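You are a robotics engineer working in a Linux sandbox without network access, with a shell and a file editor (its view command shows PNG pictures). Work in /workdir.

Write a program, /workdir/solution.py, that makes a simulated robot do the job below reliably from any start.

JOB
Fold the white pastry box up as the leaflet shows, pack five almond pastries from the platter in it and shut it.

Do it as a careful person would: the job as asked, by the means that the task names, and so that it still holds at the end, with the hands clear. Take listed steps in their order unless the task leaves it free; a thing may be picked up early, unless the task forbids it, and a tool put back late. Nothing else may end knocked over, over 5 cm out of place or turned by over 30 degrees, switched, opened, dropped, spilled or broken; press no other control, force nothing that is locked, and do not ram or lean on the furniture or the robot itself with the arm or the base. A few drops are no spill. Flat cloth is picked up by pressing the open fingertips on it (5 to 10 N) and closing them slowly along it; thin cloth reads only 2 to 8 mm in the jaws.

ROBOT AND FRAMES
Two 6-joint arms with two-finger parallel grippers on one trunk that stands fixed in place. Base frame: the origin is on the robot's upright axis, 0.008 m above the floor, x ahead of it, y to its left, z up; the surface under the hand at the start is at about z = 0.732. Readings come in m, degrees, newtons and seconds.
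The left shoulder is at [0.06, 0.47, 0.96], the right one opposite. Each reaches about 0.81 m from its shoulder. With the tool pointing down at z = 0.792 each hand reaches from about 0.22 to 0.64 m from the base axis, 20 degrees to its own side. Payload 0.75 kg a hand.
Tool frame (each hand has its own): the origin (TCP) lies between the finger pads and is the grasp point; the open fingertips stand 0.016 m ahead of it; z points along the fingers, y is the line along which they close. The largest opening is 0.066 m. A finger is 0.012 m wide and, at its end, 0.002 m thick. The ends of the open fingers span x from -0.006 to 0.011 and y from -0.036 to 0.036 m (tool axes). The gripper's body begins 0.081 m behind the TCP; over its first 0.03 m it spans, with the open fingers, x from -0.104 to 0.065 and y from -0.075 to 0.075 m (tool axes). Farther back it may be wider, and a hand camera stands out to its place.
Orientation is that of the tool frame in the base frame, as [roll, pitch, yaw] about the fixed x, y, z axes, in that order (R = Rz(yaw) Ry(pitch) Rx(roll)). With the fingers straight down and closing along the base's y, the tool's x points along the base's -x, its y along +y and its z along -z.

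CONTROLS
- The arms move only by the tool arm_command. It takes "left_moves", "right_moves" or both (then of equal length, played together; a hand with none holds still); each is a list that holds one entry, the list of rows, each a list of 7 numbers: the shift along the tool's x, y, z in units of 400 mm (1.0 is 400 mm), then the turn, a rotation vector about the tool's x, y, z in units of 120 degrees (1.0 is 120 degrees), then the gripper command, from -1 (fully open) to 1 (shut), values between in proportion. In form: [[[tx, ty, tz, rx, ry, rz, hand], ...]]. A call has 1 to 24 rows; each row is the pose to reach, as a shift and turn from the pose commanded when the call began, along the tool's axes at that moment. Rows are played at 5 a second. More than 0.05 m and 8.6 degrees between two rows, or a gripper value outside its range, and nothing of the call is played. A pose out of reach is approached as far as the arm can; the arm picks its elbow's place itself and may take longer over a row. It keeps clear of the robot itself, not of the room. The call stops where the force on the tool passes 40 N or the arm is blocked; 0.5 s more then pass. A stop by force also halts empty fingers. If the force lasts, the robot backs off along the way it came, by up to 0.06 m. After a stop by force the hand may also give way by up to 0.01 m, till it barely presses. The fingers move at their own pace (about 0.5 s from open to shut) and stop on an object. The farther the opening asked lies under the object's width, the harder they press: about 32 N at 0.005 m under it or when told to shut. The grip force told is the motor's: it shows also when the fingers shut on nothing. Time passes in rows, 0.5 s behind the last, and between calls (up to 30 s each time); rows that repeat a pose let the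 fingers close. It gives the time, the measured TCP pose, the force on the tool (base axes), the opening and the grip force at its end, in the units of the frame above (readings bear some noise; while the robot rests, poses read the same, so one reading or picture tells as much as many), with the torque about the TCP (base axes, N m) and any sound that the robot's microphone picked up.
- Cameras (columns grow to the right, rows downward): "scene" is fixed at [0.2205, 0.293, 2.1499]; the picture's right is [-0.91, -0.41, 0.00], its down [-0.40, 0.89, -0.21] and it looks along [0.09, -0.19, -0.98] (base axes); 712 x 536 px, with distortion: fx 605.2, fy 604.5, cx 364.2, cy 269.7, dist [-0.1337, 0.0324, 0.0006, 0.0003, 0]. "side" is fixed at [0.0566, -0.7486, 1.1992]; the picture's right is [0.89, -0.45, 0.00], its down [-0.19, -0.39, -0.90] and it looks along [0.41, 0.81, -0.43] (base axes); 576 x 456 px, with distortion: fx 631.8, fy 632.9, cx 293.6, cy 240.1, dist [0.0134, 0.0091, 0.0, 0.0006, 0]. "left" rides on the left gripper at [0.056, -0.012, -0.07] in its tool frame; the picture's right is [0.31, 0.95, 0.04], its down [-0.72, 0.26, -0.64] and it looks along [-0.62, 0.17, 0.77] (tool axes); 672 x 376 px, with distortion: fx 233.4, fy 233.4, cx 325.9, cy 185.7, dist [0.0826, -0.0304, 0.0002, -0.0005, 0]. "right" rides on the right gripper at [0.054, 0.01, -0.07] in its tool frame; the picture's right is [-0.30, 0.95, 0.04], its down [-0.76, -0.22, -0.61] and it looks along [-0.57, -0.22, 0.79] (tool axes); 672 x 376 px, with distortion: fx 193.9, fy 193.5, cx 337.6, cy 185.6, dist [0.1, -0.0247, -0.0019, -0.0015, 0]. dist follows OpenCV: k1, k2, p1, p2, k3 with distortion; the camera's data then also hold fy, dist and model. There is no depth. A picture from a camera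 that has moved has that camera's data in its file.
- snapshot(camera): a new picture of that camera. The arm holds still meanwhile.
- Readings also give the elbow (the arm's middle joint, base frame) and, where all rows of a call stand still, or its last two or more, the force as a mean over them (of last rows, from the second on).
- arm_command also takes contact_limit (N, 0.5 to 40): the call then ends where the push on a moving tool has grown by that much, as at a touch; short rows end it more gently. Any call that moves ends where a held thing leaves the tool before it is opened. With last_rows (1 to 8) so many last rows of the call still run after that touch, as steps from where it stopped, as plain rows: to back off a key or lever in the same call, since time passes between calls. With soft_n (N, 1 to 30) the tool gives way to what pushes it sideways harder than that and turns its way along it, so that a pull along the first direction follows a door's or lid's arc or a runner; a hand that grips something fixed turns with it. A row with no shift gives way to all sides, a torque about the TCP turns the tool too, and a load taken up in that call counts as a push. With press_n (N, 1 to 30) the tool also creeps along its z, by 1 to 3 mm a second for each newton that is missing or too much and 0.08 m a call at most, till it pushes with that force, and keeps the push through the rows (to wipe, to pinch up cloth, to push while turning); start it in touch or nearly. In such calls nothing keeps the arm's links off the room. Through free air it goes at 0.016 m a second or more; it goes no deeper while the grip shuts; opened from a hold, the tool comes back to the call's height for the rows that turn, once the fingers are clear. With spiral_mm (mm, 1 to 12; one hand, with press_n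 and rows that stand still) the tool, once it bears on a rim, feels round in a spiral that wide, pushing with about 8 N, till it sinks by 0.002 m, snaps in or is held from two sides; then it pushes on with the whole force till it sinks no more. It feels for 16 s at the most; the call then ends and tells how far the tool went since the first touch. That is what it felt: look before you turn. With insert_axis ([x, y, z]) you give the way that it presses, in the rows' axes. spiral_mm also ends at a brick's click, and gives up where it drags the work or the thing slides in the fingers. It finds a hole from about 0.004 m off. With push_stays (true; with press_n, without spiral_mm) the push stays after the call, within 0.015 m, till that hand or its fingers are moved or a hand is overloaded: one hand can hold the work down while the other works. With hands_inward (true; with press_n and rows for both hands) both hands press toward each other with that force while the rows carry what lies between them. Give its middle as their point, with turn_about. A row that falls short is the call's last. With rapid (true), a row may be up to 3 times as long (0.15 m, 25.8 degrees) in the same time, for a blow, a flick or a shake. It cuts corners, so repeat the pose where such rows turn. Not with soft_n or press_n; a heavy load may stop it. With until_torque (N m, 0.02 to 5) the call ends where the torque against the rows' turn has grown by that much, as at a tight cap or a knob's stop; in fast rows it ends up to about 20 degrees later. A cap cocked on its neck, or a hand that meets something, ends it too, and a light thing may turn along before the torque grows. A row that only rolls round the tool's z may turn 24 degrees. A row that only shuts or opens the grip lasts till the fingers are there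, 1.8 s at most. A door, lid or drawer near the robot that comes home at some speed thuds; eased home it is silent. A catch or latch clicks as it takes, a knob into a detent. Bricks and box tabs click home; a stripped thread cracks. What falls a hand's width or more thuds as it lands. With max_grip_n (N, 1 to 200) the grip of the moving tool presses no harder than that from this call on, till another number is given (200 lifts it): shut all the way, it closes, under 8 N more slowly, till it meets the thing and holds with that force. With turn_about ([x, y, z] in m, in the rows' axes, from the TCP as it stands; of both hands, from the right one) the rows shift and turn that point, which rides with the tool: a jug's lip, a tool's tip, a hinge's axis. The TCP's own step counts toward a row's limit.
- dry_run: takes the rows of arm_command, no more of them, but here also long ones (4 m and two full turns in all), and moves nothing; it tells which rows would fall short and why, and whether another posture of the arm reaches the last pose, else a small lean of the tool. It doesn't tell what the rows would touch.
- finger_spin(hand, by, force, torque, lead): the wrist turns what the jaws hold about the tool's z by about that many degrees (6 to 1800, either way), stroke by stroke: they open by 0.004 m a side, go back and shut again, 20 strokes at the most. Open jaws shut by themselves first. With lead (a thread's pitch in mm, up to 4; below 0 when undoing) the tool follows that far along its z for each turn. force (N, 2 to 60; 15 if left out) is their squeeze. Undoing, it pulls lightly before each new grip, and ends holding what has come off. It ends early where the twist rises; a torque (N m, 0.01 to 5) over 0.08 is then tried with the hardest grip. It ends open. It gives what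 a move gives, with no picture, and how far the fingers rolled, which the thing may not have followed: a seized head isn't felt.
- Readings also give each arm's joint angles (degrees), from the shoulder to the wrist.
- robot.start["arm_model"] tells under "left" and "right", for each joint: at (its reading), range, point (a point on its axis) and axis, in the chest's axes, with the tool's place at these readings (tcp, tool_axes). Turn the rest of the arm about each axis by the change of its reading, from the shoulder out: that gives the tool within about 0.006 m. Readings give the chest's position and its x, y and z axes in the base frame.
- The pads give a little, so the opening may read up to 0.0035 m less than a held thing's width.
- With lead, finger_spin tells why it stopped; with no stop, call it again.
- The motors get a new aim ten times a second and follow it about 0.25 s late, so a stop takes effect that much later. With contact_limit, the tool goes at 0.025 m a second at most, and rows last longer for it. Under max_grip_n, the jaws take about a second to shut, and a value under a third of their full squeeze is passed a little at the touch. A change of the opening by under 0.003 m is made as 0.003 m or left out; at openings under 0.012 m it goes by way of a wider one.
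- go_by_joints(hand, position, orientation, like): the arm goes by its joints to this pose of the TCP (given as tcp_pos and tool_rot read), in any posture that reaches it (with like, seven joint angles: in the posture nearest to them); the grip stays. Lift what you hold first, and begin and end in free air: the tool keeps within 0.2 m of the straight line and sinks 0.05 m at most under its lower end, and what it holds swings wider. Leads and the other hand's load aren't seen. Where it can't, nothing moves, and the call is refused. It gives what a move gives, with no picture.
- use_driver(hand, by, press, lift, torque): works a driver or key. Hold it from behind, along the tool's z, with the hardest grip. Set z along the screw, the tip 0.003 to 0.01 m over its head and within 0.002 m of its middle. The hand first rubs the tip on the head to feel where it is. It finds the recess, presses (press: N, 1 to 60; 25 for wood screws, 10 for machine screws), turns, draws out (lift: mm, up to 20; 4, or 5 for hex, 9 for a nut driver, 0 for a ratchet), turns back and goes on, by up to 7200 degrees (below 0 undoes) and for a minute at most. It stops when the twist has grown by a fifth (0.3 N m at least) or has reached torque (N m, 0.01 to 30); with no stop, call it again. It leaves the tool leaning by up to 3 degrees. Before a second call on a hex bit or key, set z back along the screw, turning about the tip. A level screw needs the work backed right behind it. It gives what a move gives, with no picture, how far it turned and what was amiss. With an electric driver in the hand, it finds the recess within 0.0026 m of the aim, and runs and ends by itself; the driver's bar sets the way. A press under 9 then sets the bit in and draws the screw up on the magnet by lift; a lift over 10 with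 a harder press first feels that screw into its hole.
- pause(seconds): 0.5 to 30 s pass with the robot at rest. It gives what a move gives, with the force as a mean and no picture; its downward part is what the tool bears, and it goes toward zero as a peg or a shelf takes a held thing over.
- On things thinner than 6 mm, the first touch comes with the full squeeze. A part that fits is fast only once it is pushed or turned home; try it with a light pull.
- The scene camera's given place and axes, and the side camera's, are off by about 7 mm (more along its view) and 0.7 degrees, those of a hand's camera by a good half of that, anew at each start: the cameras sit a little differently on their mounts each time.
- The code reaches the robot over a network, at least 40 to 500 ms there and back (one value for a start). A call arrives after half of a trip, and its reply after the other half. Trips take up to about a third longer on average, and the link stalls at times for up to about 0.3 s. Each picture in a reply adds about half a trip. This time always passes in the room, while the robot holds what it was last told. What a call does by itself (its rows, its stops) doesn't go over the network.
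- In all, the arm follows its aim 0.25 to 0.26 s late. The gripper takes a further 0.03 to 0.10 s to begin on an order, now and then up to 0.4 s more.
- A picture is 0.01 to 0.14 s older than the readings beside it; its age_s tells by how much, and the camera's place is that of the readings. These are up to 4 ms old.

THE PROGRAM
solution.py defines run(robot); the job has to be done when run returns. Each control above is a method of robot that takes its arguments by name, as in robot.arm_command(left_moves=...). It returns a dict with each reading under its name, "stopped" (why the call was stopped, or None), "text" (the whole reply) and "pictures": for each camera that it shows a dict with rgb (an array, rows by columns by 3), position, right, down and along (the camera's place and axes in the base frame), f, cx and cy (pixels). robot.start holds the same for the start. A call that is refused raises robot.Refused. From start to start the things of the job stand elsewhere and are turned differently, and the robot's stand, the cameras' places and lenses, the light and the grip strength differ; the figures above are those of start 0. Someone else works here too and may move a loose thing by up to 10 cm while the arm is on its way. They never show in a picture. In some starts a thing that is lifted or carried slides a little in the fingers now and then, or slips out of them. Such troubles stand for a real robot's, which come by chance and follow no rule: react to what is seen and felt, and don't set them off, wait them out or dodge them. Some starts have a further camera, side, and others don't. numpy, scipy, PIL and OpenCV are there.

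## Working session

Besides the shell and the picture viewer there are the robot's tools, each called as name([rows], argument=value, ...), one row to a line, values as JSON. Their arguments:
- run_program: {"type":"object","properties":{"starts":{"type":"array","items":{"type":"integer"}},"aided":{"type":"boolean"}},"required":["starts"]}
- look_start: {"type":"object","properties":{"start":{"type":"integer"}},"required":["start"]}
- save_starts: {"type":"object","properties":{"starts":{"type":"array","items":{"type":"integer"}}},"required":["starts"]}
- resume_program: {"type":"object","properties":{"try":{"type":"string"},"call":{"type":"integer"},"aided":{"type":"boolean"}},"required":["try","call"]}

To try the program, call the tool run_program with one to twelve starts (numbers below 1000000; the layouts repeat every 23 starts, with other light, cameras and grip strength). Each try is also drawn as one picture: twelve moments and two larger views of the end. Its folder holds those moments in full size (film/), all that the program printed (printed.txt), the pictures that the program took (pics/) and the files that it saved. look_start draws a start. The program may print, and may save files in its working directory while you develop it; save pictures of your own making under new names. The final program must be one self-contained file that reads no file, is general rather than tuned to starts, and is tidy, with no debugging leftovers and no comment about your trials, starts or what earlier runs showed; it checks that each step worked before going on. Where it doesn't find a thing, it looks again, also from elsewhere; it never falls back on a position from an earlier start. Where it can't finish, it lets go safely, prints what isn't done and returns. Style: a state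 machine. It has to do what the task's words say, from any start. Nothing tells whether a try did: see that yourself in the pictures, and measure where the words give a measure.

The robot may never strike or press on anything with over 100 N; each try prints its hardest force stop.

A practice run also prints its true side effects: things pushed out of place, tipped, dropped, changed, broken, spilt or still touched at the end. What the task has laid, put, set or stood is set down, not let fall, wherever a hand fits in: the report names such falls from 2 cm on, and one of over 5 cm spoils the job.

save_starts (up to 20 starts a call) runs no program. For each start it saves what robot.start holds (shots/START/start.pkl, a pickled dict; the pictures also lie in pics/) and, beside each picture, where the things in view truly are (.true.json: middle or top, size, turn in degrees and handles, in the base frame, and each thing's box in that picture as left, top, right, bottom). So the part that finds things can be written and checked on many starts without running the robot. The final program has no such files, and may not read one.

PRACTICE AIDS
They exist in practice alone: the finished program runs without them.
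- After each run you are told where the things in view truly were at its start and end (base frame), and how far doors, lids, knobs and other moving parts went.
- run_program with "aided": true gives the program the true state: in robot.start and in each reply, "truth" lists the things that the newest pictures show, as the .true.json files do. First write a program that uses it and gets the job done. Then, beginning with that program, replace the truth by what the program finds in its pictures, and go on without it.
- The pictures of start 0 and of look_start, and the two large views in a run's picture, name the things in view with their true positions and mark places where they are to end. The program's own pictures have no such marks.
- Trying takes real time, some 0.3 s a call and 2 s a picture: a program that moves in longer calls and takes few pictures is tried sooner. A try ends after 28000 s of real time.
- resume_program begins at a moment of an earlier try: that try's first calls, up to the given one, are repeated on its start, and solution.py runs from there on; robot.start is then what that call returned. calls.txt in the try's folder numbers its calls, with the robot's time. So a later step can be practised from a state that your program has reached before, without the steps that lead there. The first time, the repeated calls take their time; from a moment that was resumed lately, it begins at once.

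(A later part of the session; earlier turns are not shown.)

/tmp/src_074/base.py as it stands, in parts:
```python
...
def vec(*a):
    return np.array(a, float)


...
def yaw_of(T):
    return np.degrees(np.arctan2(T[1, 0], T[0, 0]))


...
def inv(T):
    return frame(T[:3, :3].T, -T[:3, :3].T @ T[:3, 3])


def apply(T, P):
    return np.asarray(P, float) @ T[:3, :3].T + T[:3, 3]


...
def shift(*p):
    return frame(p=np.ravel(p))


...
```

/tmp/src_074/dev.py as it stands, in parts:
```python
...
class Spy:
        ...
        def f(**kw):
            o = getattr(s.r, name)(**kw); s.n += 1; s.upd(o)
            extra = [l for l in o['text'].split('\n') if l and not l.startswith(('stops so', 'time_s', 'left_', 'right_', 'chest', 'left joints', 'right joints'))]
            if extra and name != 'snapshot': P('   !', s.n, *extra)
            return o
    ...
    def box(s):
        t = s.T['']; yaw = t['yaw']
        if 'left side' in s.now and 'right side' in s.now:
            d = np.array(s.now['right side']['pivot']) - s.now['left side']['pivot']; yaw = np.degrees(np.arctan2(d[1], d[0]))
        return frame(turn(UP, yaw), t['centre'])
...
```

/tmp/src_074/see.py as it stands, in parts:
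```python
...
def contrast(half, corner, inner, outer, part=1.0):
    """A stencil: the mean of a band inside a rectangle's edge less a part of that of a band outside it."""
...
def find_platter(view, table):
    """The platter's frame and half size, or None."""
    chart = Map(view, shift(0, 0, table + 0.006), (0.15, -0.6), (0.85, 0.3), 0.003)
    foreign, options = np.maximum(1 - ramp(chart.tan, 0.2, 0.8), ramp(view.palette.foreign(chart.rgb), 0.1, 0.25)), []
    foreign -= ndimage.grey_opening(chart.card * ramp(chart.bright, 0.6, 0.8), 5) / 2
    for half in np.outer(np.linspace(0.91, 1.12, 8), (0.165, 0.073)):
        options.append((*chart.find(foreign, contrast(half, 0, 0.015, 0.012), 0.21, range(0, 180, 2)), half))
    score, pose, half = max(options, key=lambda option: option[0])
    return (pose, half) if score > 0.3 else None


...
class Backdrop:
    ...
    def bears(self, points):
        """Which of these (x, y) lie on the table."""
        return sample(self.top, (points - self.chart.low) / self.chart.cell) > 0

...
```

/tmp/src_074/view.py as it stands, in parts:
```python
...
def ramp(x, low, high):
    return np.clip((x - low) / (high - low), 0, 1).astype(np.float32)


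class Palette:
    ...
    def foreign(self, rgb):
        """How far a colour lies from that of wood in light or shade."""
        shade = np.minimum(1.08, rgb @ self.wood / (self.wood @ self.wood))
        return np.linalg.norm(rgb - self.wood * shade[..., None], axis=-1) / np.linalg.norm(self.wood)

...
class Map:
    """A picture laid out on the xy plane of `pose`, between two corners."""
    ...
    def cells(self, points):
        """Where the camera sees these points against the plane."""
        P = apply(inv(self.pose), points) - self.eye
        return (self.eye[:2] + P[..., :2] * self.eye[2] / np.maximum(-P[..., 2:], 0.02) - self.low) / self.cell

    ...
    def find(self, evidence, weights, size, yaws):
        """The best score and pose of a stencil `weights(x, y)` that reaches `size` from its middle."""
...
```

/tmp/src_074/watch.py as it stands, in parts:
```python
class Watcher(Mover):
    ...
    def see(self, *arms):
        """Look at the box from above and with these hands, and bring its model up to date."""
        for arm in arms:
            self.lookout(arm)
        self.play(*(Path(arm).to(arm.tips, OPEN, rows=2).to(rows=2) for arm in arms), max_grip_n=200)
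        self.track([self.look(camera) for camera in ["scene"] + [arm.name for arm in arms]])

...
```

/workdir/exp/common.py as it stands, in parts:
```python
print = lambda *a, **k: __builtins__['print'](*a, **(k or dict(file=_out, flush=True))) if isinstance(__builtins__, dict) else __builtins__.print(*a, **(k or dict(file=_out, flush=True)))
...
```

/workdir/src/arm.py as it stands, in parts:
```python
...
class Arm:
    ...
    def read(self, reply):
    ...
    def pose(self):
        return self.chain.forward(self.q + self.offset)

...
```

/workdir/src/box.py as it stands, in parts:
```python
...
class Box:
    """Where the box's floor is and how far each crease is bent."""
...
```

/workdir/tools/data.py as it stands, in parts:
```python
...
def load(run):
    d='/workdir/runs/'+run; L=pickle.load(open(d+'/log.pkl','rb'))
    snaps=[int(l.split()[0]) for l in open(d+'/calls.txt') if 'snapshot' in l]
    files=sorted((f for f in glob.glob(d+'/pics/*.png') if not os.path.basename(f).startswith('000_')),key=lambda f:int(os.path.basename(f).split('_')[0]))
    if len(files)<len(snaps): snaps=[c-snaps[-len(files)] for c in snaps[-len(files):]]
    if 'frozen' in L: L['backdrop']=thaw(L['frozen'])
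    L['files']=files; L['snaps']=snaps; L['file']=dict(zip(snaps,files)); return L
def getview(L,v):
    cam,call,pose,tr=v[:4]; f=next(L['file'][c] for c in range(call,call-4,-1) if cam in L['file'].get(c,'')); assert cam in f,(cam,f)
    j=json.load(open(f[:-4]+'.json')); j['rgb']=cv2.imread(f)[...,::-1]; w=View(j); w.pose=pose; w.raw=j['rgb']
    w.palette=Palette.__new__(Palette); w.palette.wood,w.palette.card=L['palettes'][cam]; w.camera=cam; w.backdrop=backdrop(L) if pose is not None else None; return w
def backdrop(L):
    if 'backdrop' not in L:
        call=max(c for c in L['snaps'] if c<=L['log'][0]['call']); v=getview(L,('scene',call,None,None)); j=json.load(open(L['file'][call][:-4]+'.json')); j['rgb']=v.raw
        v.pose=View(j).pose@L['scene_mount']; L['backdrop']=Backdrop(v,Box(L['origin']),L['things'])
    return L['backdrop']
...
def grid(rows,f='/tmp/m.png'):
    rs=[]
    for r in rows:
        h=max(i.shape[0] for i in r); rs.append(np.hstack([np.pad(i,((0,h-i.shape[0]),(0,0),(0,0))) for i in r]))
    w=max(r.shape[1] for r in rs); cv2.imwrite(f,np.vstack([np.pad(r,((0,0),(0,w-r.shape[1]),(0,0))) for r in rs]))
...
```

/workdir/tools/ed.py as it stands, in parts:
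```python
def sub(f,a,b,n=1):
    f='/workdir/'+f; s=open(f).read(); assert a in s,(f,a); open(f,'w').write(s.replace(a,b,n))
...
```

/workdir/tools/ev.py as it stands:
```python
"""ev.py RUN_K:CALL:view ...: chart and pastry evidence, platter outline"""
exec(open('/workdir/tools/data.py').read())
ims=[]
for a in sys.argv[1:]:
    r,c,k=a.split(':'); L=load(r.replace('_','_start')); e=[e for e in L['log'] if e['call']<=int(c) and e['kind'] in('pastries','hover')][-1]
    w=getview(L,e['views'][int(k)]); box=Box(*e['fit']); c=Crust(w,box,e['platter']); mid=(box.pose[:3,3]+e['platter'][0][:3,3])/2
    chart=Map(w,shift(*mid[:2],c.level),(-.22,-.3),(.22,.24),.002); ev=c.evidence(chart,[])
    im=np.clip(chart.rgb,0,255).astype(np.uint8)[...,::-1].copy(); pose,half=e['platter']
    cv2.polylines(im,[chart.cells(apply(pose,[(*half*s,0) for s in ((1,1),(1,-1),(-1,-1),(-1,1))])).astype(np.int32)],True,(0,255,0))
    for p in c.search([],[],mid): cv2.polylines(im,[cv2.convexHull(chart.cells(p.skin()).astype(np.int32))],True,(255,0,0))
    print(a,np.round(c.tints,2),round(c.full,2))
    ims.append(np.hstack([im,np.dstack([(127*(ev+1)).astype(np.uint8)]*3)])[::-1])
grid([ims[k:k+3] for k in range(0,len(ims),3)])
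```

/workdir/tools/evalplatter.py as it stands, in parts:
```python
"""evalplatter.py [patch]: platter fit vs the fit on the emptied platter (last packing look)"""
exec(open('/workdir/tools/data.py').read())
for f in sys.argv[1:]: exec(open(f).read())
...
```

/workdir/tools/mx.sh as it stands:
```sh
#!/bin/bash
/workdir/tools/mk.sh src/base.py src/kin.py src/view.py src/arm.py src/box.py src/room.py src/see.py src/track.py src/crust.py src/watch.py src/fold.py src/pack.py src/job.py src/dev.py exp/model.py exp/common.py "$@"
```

```bash
cd /workdir; cat exp/common.py; cat exp/all.py; cat src/dev.py; export OMP_NUM_THREADS=1; python3 tools/ev.py 074_91:785:0 074_112:789:0 074_112:793:0
```

```text
print = lambda *a, **k: __builtins__['print'](*a, **(k or dict(file=_out, flush=True))) if isinstance(__builtins__, dict) else __builtins__.print(*a, **(k or dict(file=_out, flush=True)))
def logged(f):
    def g(x, *a, **k):
        P(f'{x.s.n:3d} t{x.s.o.get("time_s",0):.0f} >>', f.__name__, *[v if isinstance(v, str) else f'{I(v[:2,3]*1000)}/{rotvec(v[:3,:3])[2]:.0f}' for v in (a[:1] if f.__name__ != 'drag' else [a[2], a[1] or '']) if isinstance(v, str) or isinstance(v, np.ndarray) and v.ndim == 2]); x.last = f.__name__ + ' ' + (a[0] if a and isinstance(a[0], str) else '')
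        return f(x, *a, **k)
    return g
def freeze(o): return ('obj', type(o).__name__, {k: freeze(v) for k, v in o.__dict__.items() if k != 'view' and (k == 'top' or getattr(v, 'size', 0) < 5000)}) if hasattr(o, '__dict__') else o
def thaw(f):
    if not (isinstance(f, tuple) and len(f) == 3 and isinstance(f[0], str)): return f
    o = object.__new__(globals()[f[1]]); o.__dict__.update({k: thaw(v) for k, v in f[2].items()}); return o
class X(Job):
    def __init__(x, robot):
        x.s = Spy(robot); x.log = []; x.last = ''; x.views = []; x.bias = np.eye(4); x.misfit = 0; x.mock = 'Mock' in str(robot)
        if 'arm_model' not in robot.start or not all(c in robot.start.get('pictures', {}) for c in ('scene', *HANDS)):
            x.s.start = dict(robot.start); x.s.start['arm_model'] = MODEL
            x.s.start['pictures'] = {h: x.s.snapshot(camera=h)['pictures'][h] for h in ('scene', *HANDS)}
        if x.mock: Crust.__init__ = lambda *a: None; Crust.refit = lambda s, ps: (ps, [True] * 5)
        super().__init__(x.s); x.L = x.left; x.R = x.right
        if robot.start['time_s'] > 1: x.restore()
    def restore(x):
        import base64, zlib
        p = x.lenses['scene'].pose[:3, 3]; L = min(pickle.loads(zlib.decompress(base64.b64decode(STATES))), key=lambda L: 1e4 * np.abs(L['eye'] - p).max() + abs(L['time'] - x.s.r.start['time_s'])); e = L['entry']
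        for k in ('origin', 'table', 'things', 'leaflet', 'platter', 'scene_mount', 'bias'): setattr(x, k, L[k])
        x.windows = {h: cv2.resize(w.astype(np.float32), (672, 376)) for h, w in L['windows'].items()}
        for a, c in zip(x.arms, L['arms']): a.offset, a.mount, a.told_mount = c; a.assume(a.q)
        for k, c in L['palettes'].items(): x.palettes[k] = Palette.__new__(Palette); x.palettes[k].wood, x.palettes[k].card = c
        x.backdrop = thaw(L['backdrop']); x.backdrop.things = x.things; x.box = Box(*e['fit']); x.seen = dict(x.box.angles); x.state = State[e['state']] if e['state'] != 'SURVEY' else State.SIDES
        x.heard, x.presses, x.pastries = e['heard'], e['presses'], [Pastry(p) for p in e['pastries']]; x.strokes.update(e.get('strokes', {})); x.frozen = L['backdrop']; x.attempt(x.watch)
    def look(x, camera):
        if x.mock and x.things: return None
        v = super().look(camera); v.camera = camera; v.call = x.s.n; v.truth = x.s.all; x.views = (x.views + [v])[-4:]; return v
    def calibrate(x):
        if x.mock:
            x.park(*x.arms); x.find_blank(); x.J = about(x.box.pose[:3, 3], UP, x.s.r.J[2]) @ shift(*x.s.r.J[:2], 0); D = x.J @ true_box(x.s).pose @ inv(x.box.pose); x.box = Box(x.J @ true_box(x.s).pose); x.origin = x.box.pose; x.table = x.origin[2, 3] - HALF; x.things = [(u @ inv(D), a, b) for u, a, b in x.things]; x.leaflet = x.things[:-1]; x.platter = (D @ x.platter[0], x.platter[1]); x.backdrop.bears = lambda p, f=x.backdrop.bears: f(apply(inv(D), np.c_[p, [x.table] * len(p)])[:, :2])
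            w = np.zeros((376, 672), np.float32); w[5:150, 5:-5] = 1; w[150:-5, 300:400] = 1; x.windows = dict(left=w, right=w); return
        super().calibrate()
        if AIDED: x.bias = true_box(x.s).pose @ inv(x.box.pose); P('calib error', amounts(inv(true_box(x.s).pose) @ x.box.pose).round(1)[2:])
        x.views = []; x.frozen = freeze(x.backdrop); x.dump('calib', x.box)
    def dump(x, kind, guess, **more):
        x.log.append(dict(call=x.s.n, state=x.state.name, last=x.last, kind=kind, guess=(guess.pose, dict(guess.angles)), fit=(x.box.pose, dict(x.box.angles)), heard=x.heard, strokes=dict(x.strokes), time=x.s.o.get('time_s', 0), presses=x.presses, gap=x.R.gap, platter=x.platter,
                          pastries=[p.pose for p in x.pastries], views=[(v.camera, v.call, v.pose, v.truth) for v in x.views], tips=[a.tips for a in x.arms], **more)); x.views = []
        pickle.dump(dict(log=x.log, frozen=x.frozen, eye=x.lenses['scene'].pose[:3, 3], origin=x.origin, table=x.table, things=x.things, leaflet=x.leaflet, platter=x.platter, scene_mount=x.scene_mount, bias=x.bias, windows={k: (w[::8, ::8] > .5) for k, w in x.windows.items()},
                         palettes={k: (p.wood, p.card) for k, p in x.palettes.items()}, arms=[(a.offset, a.mount, a.told_mount) for a in x.arms]), open('log.pkl', 'wb'))
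    def track(x, views):
        if x.mock: return
        guess, seen, now, more = x.box.bent({}), dict(x.seen), {}, {}
        try: super().track(views)
        finally:
            S = lambda n: ''.join(w[0] for w in n.split()) if ' ' in n else n
            if AIDED:
                for v in views: x.s.upd(dict(truth=v.truth)); now.update(x.s.now)
                x.s.upd(dict(truth=list(now.values()))); box = true_box(x.s, (x.bias @ x.origin)[2, 3]); fresh = [NAMES[k] for k in now if k in NAMES]
                fresh += [n.split()[0] + ' side' for n in fresh if n.endswith('ear') and box.angles[n.split()[0] + ' side'] > 7]
                more = dict(box=(inv(x.bias) @ box.pose, {n: (box if n in fresh else x.box).angles[n] for n in PANELS}), fresh=fresh)
                x.note(f'see m{x.misfit:.3f} d{I(amounts(inv(box.pose) @ x.bias @ x.box.pose)[2:5])}' + ''.join(f' {S(n)}{x.box.angles[n] - box.angles[n]:+.0f}' for n in set(fresh) if abs(x.box.angles[n] - box.angles[n]) > 4.5))
            else: P(f'{x.s.n:3d} see m{x.misfit:.3f} B{I(x.box.pose[:2, 3] * 1000)} {rotvec(x.box.pose[:3, :3])[2]:.0f}', *[f'{S(n)}={a:.0f}' for n, a in x.box.angles.items() if abs(a - seen[n]) > 3])
            x.views = views; x.dump('track', guess, seen=seen, misfit=x.misfit, **more)
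    def confirm(x):
        if x.mock: return
        x.views = []
        try: return super().confirm()
        finally: v = x.views; x.dump('confirm', x.box); x.views = v if x.state.name == 'PACK' and np.abs(x.R.q - x.PARK).max() < 9 else []
    def compare(x, kind):
        T = [t for v in x.views for t in v.truth if t['name'] == 'almond pastry']; out = []
        for p in x.pastries:
            t = min(T, key=lambda t: np.linalg.norm(t['centre'] - p.pose[:3, 3]), default=None); D = t and inv(frame(turn(UP, t['yaw']), t['centre'])) @ x.bias @ p.pose
            out.append(I(mm(apply(inv(x.box.pose), p.pose[:3, 3]))[:2]) + (f"({I(mm(D[:2, 3]))}/{(rotvec(D[:3, :3])[2] + 90) % 180 - 90:.0f}{'T%d' % t['tilt'] * (t['tilt'] > 4)})" if t and np.abs(D[:2, 3]).max() < .025 else ''))
        P(f'{x.s.n:3d} {kind}', len(x.views), *out); x.dump(kind, x.box)
    def find_pastries(x):
        if x.mock: x.park(*x.arms); x.pastries = x.pastries or [Pastry(x.J @ frame(turn(UP, t['yaw']), t['centre'])) for t in x.s.r.pastries]; return
        super().find_pastries(); x.compare('pastries')
    def move_pastry(x, task):
        x.views = x.views[-1:]; x.mock or x.compare('hover'); super().move_pastry(task)
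    def note(x, tag, *arms):
        if tag == 'carried' and not x.mock: x.views = []; x.look(arms[0].name); x.dump('carried', x.box)
        if (not x.mock or 'slot' in tag) and not tag.startswith('sight ['): x.s.say(tag, x.box.pose, *arms)
    def play(x, *paths, **k):
        try: super().play(*paths, **k)
        except Trouble as t:
            if 'a pose is out' in str(t):
                for p in paths:
                    qs = [p.arm.angles(s[0] @ p.arm.grasp) for s in p.steps]; P('   reach', [f'{f.name}:{f.lineno}' for f in traceback.extract_stack()[-3:-1]], I(p.arm.q), [q is not None and I(q) for q in qs[::4]][-4:])
            raise
    def peek(x):
        for c in ('scene', 'side', 'left') * (not x.mock):
            with contextlib.suppress(Exception): x.s.snapshot(camera=c)
        x.note('peek')
    def go(x, tag, *paths, **k): x.play(*paths, **k); x.note(tag, *[p.arm for p in paths])
for _n in 'lift_ear raise_by_ear turn_up twist_ear drag turn_round raise_front crease_front lock_front seat_front take_front fold_aloft press_over lift_lid stand_lid move_platter move_pastry shut_lid'.split(): setattr(X, _n, logged(getattr(X, _n)))

def run(robot):
    global AIDED; AIDED = 'truth' in robot.start
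    try: x = X(robot); x.mock and setattr(robot, "x", x); main(x)
    except Exception: P(traceback.format_exc()[-900:])
def main(x): x.run()


import pickle, json, time, traceback
np.set_printoptions(precision=4, suppress=True, linewidth=160)
_out = open('out.txt', 'w')
def P(*a): print(*a, file=_out, flush=True)
def I(x): return ','.join(str(int(round(v))) for v in x)
def mm(x): return (np.asarray(x) * 1000).round(1)

class Spy:
    def __init__(s, robot):
        s.r = robot; s.start = robot.start; s.Refused = robot.Refused; s.n = 0; s.T = {}; s.all = []; s.upd(robot.start)
    def upd(s, o):
        s.o = {**s.__dict__.get("o", {}), **o}; s.now = {}; s.all = o.get('truth') or []
        for t in s.all:
            if 'box' in t['name']: s.T[t['name'][17:]] = t; s.now[t['name'][17:]] = t
        for k, t in list(s.now.items()):
            side = k.split(' ')[0] + ' side'
            if k.endswith('ear') and side not in s.now and '' in s.T:
                a = np.array(t['axis']); a = a * np.sign(a[2] + 1e-9); y = s.T['']['yaw']
                if a[2] > .1: s.T[side] = dict(now=float(np.degrees(np.arctan2(a[2], (a[0] * cos(y) + a[1] * sin(y)) * (1 if 'right' in k else -1)))))
    def __getattr__(s, name):
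        def f(**kw):
            o = getattr(s.r, name)(**kw); s.n += 1; s.upd(o)
            extra = [l for l in o['text'].split('\n') if l and not l.startswith(('stops so', 'time_s', 'left_', 'right_', 'chest', 'left joints', 'right joints'))]
            if extra and name != 'snapshot': P('   !', s.n, *extra)
            return o
        return f
    def box(s):
        t = s.T['']; yaw = t['yaw']
        if 'left side' in s.now and 'right side' in s.now:
            d = np.array(s.now['right side']['pivot']) - s.now['left side']['pivot']; yaw = np.degrees(np.arctan2(d[1], d[0]))
        return frame(turn(UP, yaw), t['centre'])
    def angles(s):
        last = s.__dict__.setdefault('last', {}); new = {k: t['now'] for k, t in sorted(s.T.items()) if abs(t.get('now', 0) - last.get(k, 0)) > 1.4}; last.update(new)
        return ' '.join(f"{''.join(w[0] for w in k.split())}={a:.0f}" for k, a in new.items())
    def say(s, tag, B, *arms):
        b = s.T.get(''); bs = f"B{I(s.box()[:3,3]*1000)} {b['yaw']:.0f}/{b['tilt']}" if b else ''
        P(f'{s.n:3d} {tag}', *[f"{a.name[0]}{I((inv(B)@a.tips)[:3,3]*1000)} e{I(B[:3,:3].T@(a.tips[:3,3]-a.aim[:3,3])*1000)} F{I(a.force)} g{a.gap*1000:.0f}/{a.grip:.0f}" for a in arms],
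          bs * (bs != s.__dict__.get('bs')), s.angles()); s.bs = bs

def D6(x): return frame(Rotation.from_rotvec(x[:3], degrees=True).as_matrix(), np.array(x[3:]) / 1000)

NAMES = {'front wall': 'front', 'wall top': 'rim', 'inner wall': 'inner', 'back wall': 'back', 'lid': 'lid', 'lid flap': 'flap'}
for _a, _b in (('left', 'near'), ('right', 'far')):
    for _c, _d in (('side', 'side'), ('front ear', 'front ear'), ('back ear', 'back ear'), ('lid wing', 'wing')): NAMES[f'{_a} {_c}'] = f'{_b} {_d}'
def true_box(s, z=None):
    box = Box(s.box(), {NAMES[k]: t['now'] for k, t in s.T.items() if k in NAMES})
    A = [(apply(inv(box.pose), box.crease(NAMES[k])[:3, 3]), t['pivot']) for k, t in s.now.items() if k in NAMES] + [(np.zeros(3), s.T['']['centre'])]
    if len(A) > 3:
        a, b = (np.array([complex(*x[i][:2]) for x in A]) for i in (0, 1))
        r = ((b - b.mean()) * (a - a.mean()).conj()).sum(); r /= abs(r); c = b.mean() - r * a.mean()
        box.pose = frame(turn(UP, np.degrees(np.angle(r))), (c.real, c.imag, box.pose[2, 3]))
    if z and s.T['']['centre'][2] > z + .006:
        a, b = (np.array([x[i] for x in A]) for i in (0, 1)); R = Rotation.align_vectors(b - b.mean(0), a - a.mean(0))[0].as_matrix()
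        box.pose = frame(R, b.mean(0) - R @ a.mean(0))
    elif z: box.pose[2, 3] = z
    return box
074_91:785:0 [0.01 0.05] 1.47
074_112:789:0 [0.29 0.03] 1.6
074_112:793:0 [0.32 0.21] 0.9
```

View /tmp/m.png

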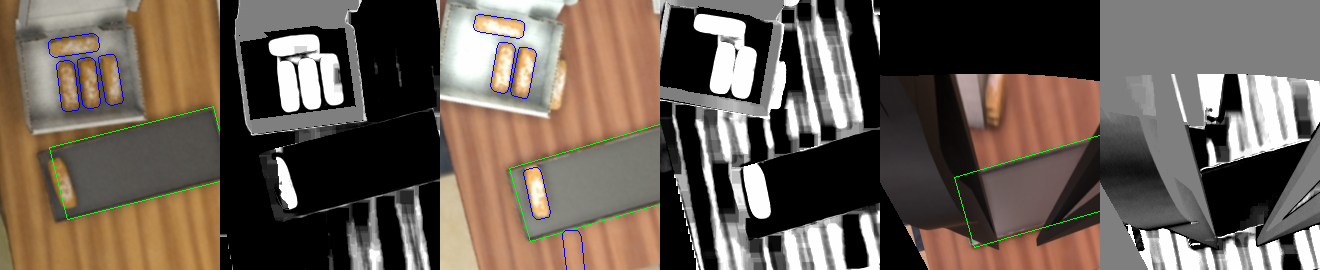

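```bash
cd /workdir && ls runs/074_start91 | head -20; cat tools/lib.py; cat > tools/pl.py <<'EOF'
"""pl.py [patch.py] RUN_K:index ...: platter chart, evidence and outline in the n-th packing look"""
exec(open('/workdir/tools/data.py').read())
ims=[]
for a in sys.argv[1:]:
    if a.endswith('.py'): exec(open(a).read()); continue
    r,k=a.split(':'); L=load(r.replace('_','_start')); e=[e for e in L['log'] if e['kind']=='pastries'][int(k)]
    w=getview(L,[v for v in e['views'] if v[0]=='scene'][-1]); got=[]
    f0=Map.find
    def spy(s,ev,*a): got.append((s,ev)); return f0(s,ev,*a)
    Map.find=spy; pose,half=find_platter(w,L['table']); Map.find=f0
    chart,ev=got[0]; im=np.clip(chart.rgb,0,255).astype(np.uint8)[...,::-1].copy(); g=np.dstack([(255*np.clip(ev,0,1)).astype(np.uint8)]*3).copy()
    c=chart.cells(pose[:3,3]).astype(int); P=chart.cells(apply(pose,[(*half*s,0) for s in ((1,1),(1,-1),(-1,-1),(-1,1))]))
    out=[]
    for i in (im,g):
        i=cv2.resize(i,None,fx=2,fy=2); cv2.polylines(i,[np.round(2*P+.5).astype(np.int32)],True,(0,255,0)); out.append(np.pad(i,((200,200),(200,200),(0,0)))[2*c[1]+100:2*c[1]+300,2*c[0]+40:2*c[0]+360])
    ims.append(np.hstack(out)[::-1])
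grid([ims[k:k+2] for k in range(0,len(ims),2)])
EOF
export OMP_NUM_THREADS=1; python3 tools/pl.py 074_91:0 074_91:-1 069_21:0 069_21:-1 071_55:0 071_55:-1
```

```text
calls.txt
film
film.png
log.pkl
out.txt
pics
printed.txt
solution.py
import pickle,sys,os
for f in ['base','kin','view','arm','box','room','see','track','crust','watch','fold','pack','job']: exec(open(f'/workdir/src/{f}.py').read())
np.set_printoptions(precision=4, suppress=True, linewidth=160)
def start(i): return pickle.load(open(f'/workdir/shots/{i}/start.pkl','rb'))
def chains(s): return {h:Chain(s['arm_model'][h],frame(np.array(s['chest axes']).T,s['chest position'])) for h in HANDS}
def readT(o,h): return frame(Rotation.from_euler('xyz', o[h + '_tool_rot'], degrees=True).as_matrix(), o[h + '_tcp_pos']) @ shift(0, 0, TIP)
def readq(o,h): return np.array(o[h+'_joint angles'])[Chain.USED]
import json,glob
def truth(i):
    T={}
    for f in sorted(glob.glob(f'/workdir/shots/{i}/pics/*.true.json')):
        d=json.load(open(f)); d=d if isinstance(d,list) else d['things']
        for t in d: T[(t['name'],tuple(t.get('centre',t.get('top',[0]))))]=t
    return list(T.values())
BOXES=pickle.load(open('/workdir/tools/boxes.pkl','rb'))
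```

View /tmp/m.png

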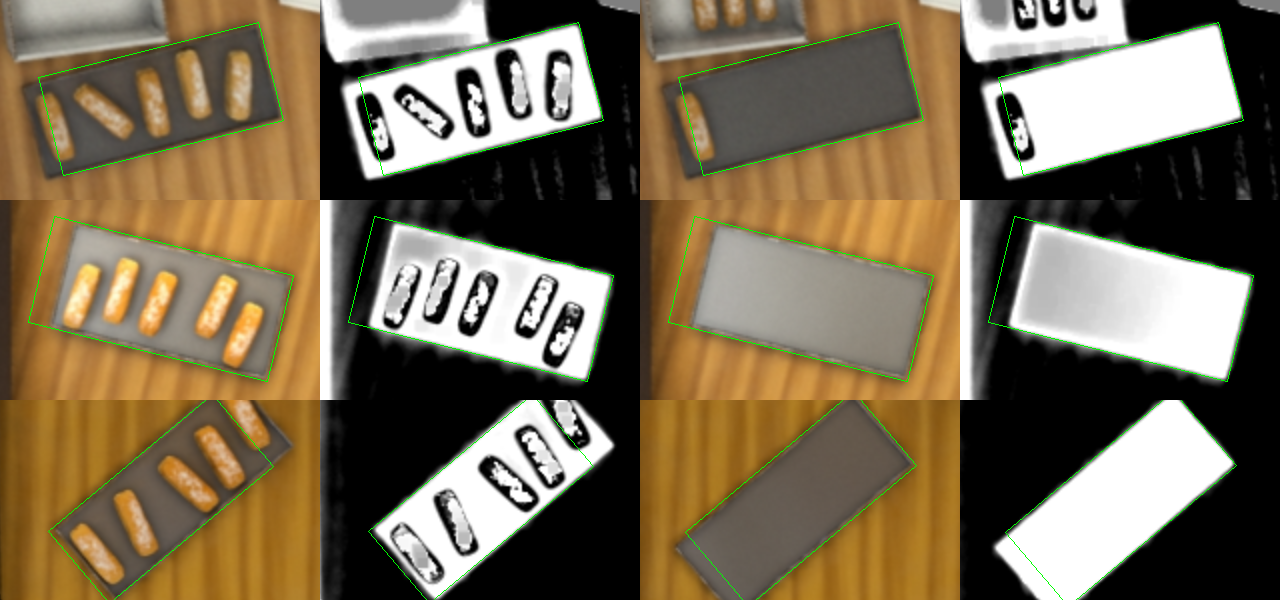

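```bash
cd /workdir && cat tools/ed.py && python3 - <<'EOF'
exec(open('tools/ed.py').read())
s=open('src/see.py').read()
old=s[s.index('    foreign, options = np.maximum(1 - ramp(chart.tan'):s.index('    return (pose, half) if score > 0.3 else None')]
new='''    foreign = np.maximum(1 - ramp(chart.tan, 0.2, 0.8), ramp(view.palette.foreign(chart.rgb), 0.1, 0.25))
    foreign -= ndimage.grey_opening(chart.card * ramp(chart.bright, 0.6, 0.8), 5) / 2

    def best(halves, yaws):
        return max(((*chart.find(foreign, contrast(half, 0, 0.015, 0.012), 0.225, yaws), vec(*half)) for half in halves),
                   key=lambda option: option[0])

    score, pose, half = best(itertools.product((0.16, 0.176), (0.069, 0.074, 0.079)), range(0, 180, 2))
    score, pose, half = best([(length, half[1]) for length in np.arange(0.146, 0.193, 0.002)], yaw_of(pose) + vec(-1, 0, 1))
    score, pose, half = best([(half[0], width) for width in np.arange(0.064, 0.086, 0.0015)], yaw_of(pose) + vec(-1, 0, 1))
'''
open('src/see.py','w').write(s.replace(old,new))
EOF
cat > tools/allpl.py <<'EOF'
"""allpl.py GLOB: platter outline at first packing look of all runs"""
exec(open('/workdir/tools/data.py').read())
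import time
ims=[]
for d in sorted(sum((glob.glob('runs/'+g) for g in sys.argv[1:]),[])):
    if not os.path.exists(d+'/log.pkl'): continue
    L=load(d[5:]); E=[e for e in L['log'] if e['kind']=='pastries']
    if not E: continue
    w=getview(L,[v for v in E[0]['views'] if v[0]=='scene'][-1]); t=time.time(); pose,half=find_platter(w,L['table']); t=time.time()-t
    chart=Map(w,pose,(-.22,-.11),(.22,.11),.002); im=np.clip(chart.rgb,0,255).astype(np.uint8)[...,::-1].copy()
    cv2.polylines(im,[np.round(chart.cells(apply(pose,[(*half*s,0) for s in ((1,1),(1,-1),(-1,-1),(-1,1))]))).astype(np.int32)],True,(0,255,0))
    cv2.putText(im,d[5:].replace('start','')+' %d x %d'%tuple(2000*half),(2,10),0,.35,(255,255,255)); ims.append(im)
print(t); grid([ims[k:k+6] for k in range(0,len(ims),6)])
EOF
export OMP_NUM_THREADS=1; python3 tools/allpl.py '069_*' '071_*' '074_*'
```

```text
def sub(f,a,b,n=1):
    f='/workdir/'+f; s=open(f).read(); assert a in s,(f,a); open(f,'w').write(s.replace(a,b,n))
def cut(f,a,b,new):
    f='/workdir/'+f; s=open(f).read(); i=s.index(a); j=s.index(b,i) if b else len(s); open(f,'w').write(s[:i]+new+s[j:])
def add(f,new): open('/workdir/'+f,'a').write(new)
2.811258316040039
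```

View /tmp/m.png

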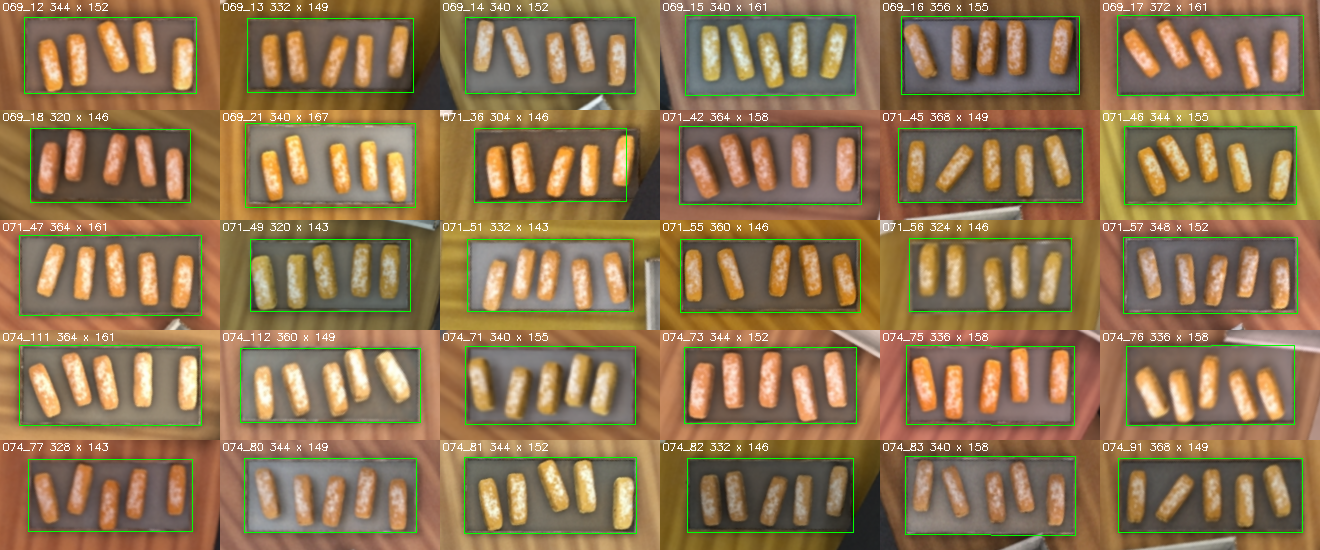

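```bash
cd /workdir && python3 - <<'EOF'
exec(open('tools/ed.py').read())
sub('src/see.py','''    foreign -= ndimage.grey_opening(chart.card * ramp(chart.bright, 0.6, 0.8), 5) / 2
''','''    foreign = (foreign + ndimage.grey_closing(foreign, 9) - ndimage.grey_opening(chart.card * ramp(chart.bright, 0.6, 0.8), 5)) / 2
''')
EOF
export OMP_NUM_THREADS=1; python3 tools/allpl.py '069_*' '071_*' '074_*' '06[56]_*'
```

```text
2.8122363090515137
```

View /tmp/m.png

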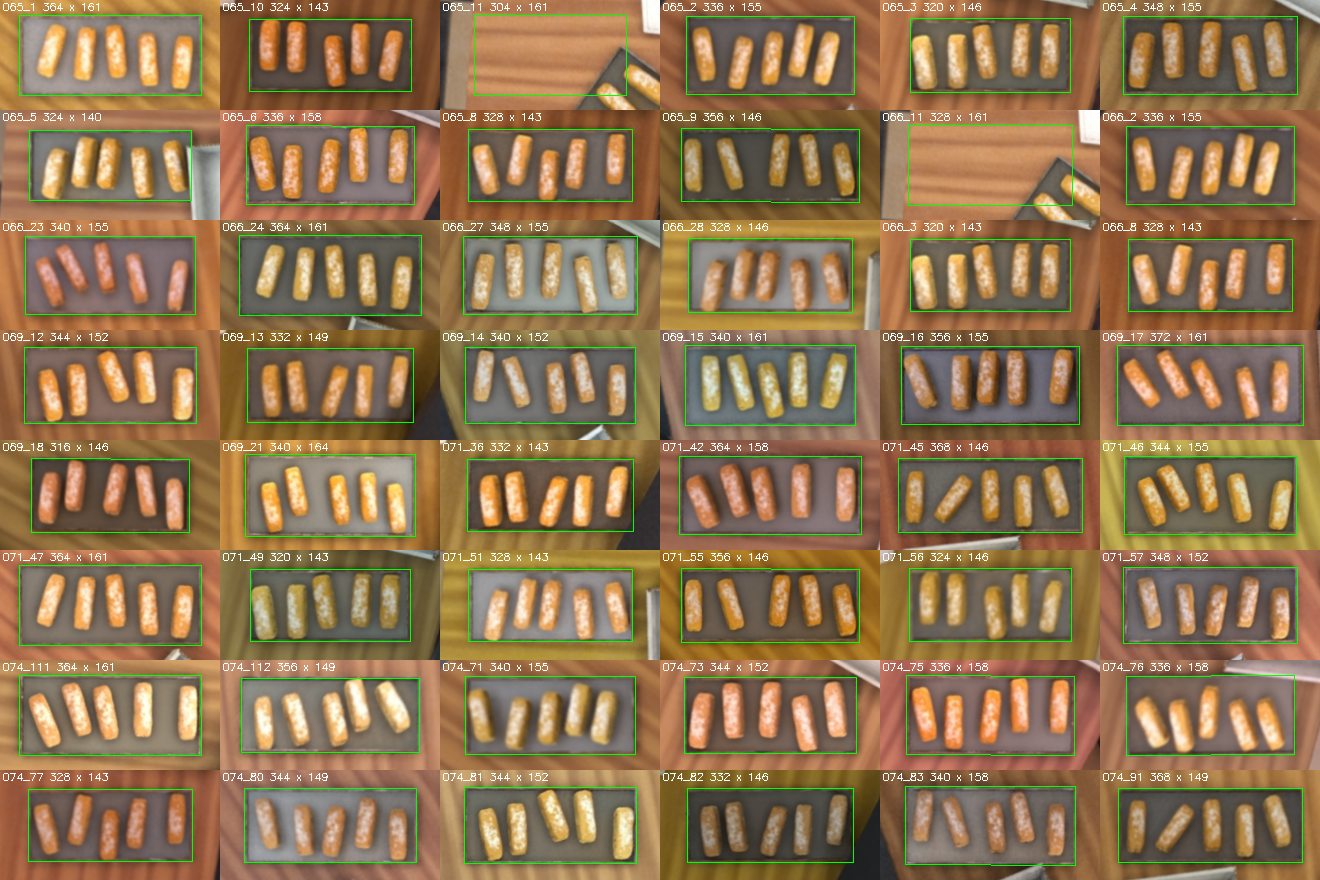

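```bash
cd /workdir && cat > tools/evalplatter.py <<'EOF'
"""evalplatter.py: variants of the platter evidence; fit on survey view and first packing look vs the last packing look"""
exec(open('/workdir/tools/data.py').read())
def variant(view, table, a, size, mix):
    chart = Map(view, shift(0, 0, table + 0.006), (0.15, -0.6), (0.85, 0.3), 0.003)
    foreign = np.maximum(1 - ramp(chart.tan, 0.2, 0.8), a*ramp(view.palette.foreign(chart.rgb), 0.1, 0.25))
    foreign = (1-mix)*foreign + mix*ndimage.grey_closing(foreign, size) - ndimage.grey_opening(chart.card * ramp(chart.bright, 0.6, 0.8), 5) / 2
    def best(halves, yaws):
        return max(((*chart.find(foreign, contrast(half, 0, 0.015, 0.012), 0.225, yaws), vec(*half)) for half in halves), key=lambda option: option[0])
    score, pose, half = best(itertools.product((0.168,), (0.069, 0.074, 0.079)), range(0, 180, 2))
    score, pose, half = best([(length, half[1]) for length in np.arange(0.146, 0.193, 0.002)], yaw_of(pose) + vec(-1, 0, 1))
    score, pose, half = best([(half[0], width) for width in np.arange(0.064, 0.086, 0.0015)], yaw_of(pose) + vec(-1, 0, 1))
    return pose,half,score
V=eval(sys.argv[1]); scores=[]
for d in sorted(glob.glob('runs/07[14-9]_*')+glob.glob('runs/06[569]_*')+glob.glob('runs/08*')):
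    if not os.path.exists(d+'/log.pkl'): continue
    L=load(d[5:]); E=[e for e in L['log'] if e['kind']=='pastries']
    if not E: continue
    call=max(c for c in L['snaps'] if c<=L['log'][0]['call']); v=[v for v in E[0]['views'] if v[0]=='scene'][-1]
    vs=[getview(L,('scene',call,v[2],None))]+[getview(L,[v for v in e['views'] if v[0]=='scene'][-1]) for e in (E[0],E[-1])]
    F=[variant(w,L['table'],*V) for w in vs]; o=[]; scores+=[f[2] for f in F]
    for pose,half,_ in F[:2]:
        D=inv(F[2][0])@pose; o.append((round(D[0,3]*1000),round(D[1,3]*1000),round((yaw_of(D)+90)%180-90),round(1000*(half[0]-F[2][1][0]))))
    if np.abs(o).max()>5: print(d[5:],*o,np.round([f[2] for f in F],2))
print(V,np.sort(scores)[:6].round(2),np.median(scores))
EOF
export OMP_NUM_THREADS=1; python3 tools/evalplatter.py '(0,13,.5)' > /tmp/a.txt & python3 tools/evalplatter.py '(0,9,.7)' > /tmp/b.txt; wait; cat /tmp/a.txt /tmp/b.txt
```

```text
065_start11 (8, 1, 0, 20) (8, 1, 0, 20) [0.77 0.74 0.79]
065_start3 (-3, 18, -6, 0) (-3, 18, -6, 0) [0.69 0.62 0.77]
065_start8 (-2, 24, -7, 0) (-2, 24, -7, 0) [0.75 0.74 0.81]
066_start11 (13, 2, 0, 20) (13, 2, 0, 20) [0.77 0.75 0.81]
066_start23 (-3, 25, 6, 0) (3, -1, 0, 0) [0.86 0.85 0.89]
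069_start13 (-20, -1, 0, -20) (-20, -1, 0, -20) [0.72 0.71 0.75]
071_start57 (6, 3, 1, 0) (6, 3, 1, 0) [0.76 0.7  0.8 ]
074_start80 (-7, 1, 0, -2) (-7, 1, 0, -2) [0.78 0.78 0.82]
(0, 13, 0.5) [0.62 0.62 0.63 0.64 0.65 0.65] 0.7810863852500916
065_start11 (8, 1, 0, 20) (8, 1, 0, 20) [0.79 0.74 0.8 ]
065_start3 (-3, 18, -6, 0) (-3, 21, -7, 0) [0.67 0.61 0.77]
065_start8 (-2, 24, -7, 0) (-2, 24, -8, 2) [0.74 0.73 0.82]
066_start11 (13, 2, 0, 20) (13, 2, 0, 20) [0.79 0.75 0.82]
066_start23 (-3, 25, 6, 0) (3, -1, 0, 0) [0.86 0.85 0.89]
069_start13 (-20, -1, 0, -20) (-20, -1, 0, -20) [0.73 0.72 0.76]
071_start36 (-20, -1, -1, -20) (-20, -1, -1, -20) [0.68 0.69 0.78]
071_start57 (6, 3, 1, 0) (6, 3, 1, 0) [0.78 0.72 0.81]
074_start75 (3, 1, 0, 0) (-24, 2, 0, -22) [0.66 0.61 0.69]
074_start80 (-7, 1, 1, -2) (-7, 1, 1, -2) [0.8  0.78 0.84]
(0, 9, 0.7) [0.61 0.61 0.62 0.63 0.65 0.65] 0.7860446572303772
```

```bash
cd /workdir && cat > /tmp/un.py <<'EOF'
exec(open('/workdir/tools/data.py').read())
def unlike(chart, bare):
    logs = np.log(chart.rgb + 10)
    logs -= np.median(logs[bare], axis=0)
    logs -= np.minimum(logs.mean(-1, keepdims=True), 0)
    for _ in range(4):
        d = np.sqrt((logs @ np.linalg.inv(logs[bare].T @ logs[bare] / bare.sum() + 1e-4 * np.eye(3)) * logs).sum(-1))
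        bare = bare & (d < 3.5)
    return d
ims=[]
for a in sys.argv[1:]:
    r,c,k=a.split(':'); L=load(r.replace('_','_start')); E=[e for e in L['log'] if e['kind'] in('pastries','hover')]; e=([e for e in E if e['call']<=int(c)] or E[:1])[-1]
    print(a,[v[0] for v in e['views']])
    w=getview(L,e['views'][int(k)]); box=Box(*e['fit']); mid=(box.pose[:3,3]+e['platter'][0][:3,3])/2
    chart=Map(w,shift(*mid[:2],L['table']+.012),(-.22,-.3),(.22,.24),.002)
    d=unlike(chart,(chart.wood>.9)&w.backdrop.bears(chart.points[...,:2]))
    im=np.clip(chart.rgb,0,255).astype(np.uint8)[...,::-1].copy()
    ims.append(np.hstack([im,np.dstack([(255*ramp(d,2.5,6)).astype(np.uint8)]*3)])[::-1])
grid([ims[k:k+3] for k in range(0,len(ims),3)])
EOF
export OMP_NUM_THREADS=1; python3 /tmp/un.py 074_112:789:0 074_112:793:0 065_11:0:0 069_13:0:0 071_36:0:0 074_75:0:0 074_91:0:0 071_56:0:0 069_18:0:0 ; grep -n "pastries" runs/074_start112/out.txt | cut -c1-150 | head -20
```

```text
074_112:789:0 ['scene']
074_112:793:0 ['right']
065_11:0:0 ['scene']
069_13:0:0 ['scene']
071_36:0:0 ['scene']
074_75:0:0 ['scene']
074_91:0:0 ['scene', 'right', 'right']
071_56:0:0 ['scene']
069_18:0:0 ['scene']
138:542 pastries 1 12,-291 77,-287 152,-274 266,-271 202,-291
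139:543 pastries 1 12,-289 76,-284 152,-270 266,-272 201,-288
148:While packing the pastries: the box has been moved
150:571 pastries 1 111,-301 174,-287 246,-260 369,-245 298,-271
151:572 pastries 1 111,-301 174,-287 246,-260 369,-245 298,-271
155:591 pastries 1 98,-268 160,-253 232,-226 355,-208 285,-236
156:592 pastries 1 98,-268 160,-253 232,-226 355,-208 285,-236
164:While packing the pastries: the pastry is not between the fingers
166:622 pastries 3 179,-264 238,-240 306,-203 360,-206
167:632 pastries 3 179,-264 238,-240 306,-203 360,-206
171:657 pastries 3 128,-253 189,-231 258,-198 312,-204
172:667 pastries 3 128,-253 189,-232 258,-198 312,-204
181:700 pastries 3 128,-252 189,-230 258,-198 -1,61
182:710 pastries 3 128,-252 189,-230 258,-198 -1,61
191:743 pastries 3 129,-252 189,-231 62,-22 -1,61
192:753 pastries 3 129,-252 189,-231 62,-22 -1,61
201:786 pastries 3 129,-252 21,-19 62,-22 -1,61
202:789 pastries 1 129,-252 21,-19 62,-22 -1,61 225,-367
208:While packing the pastries: the pastry is not between the fingers
210:811 pastries 1 129,-252 21,-19 62,-22 -1,61 232,-377
```

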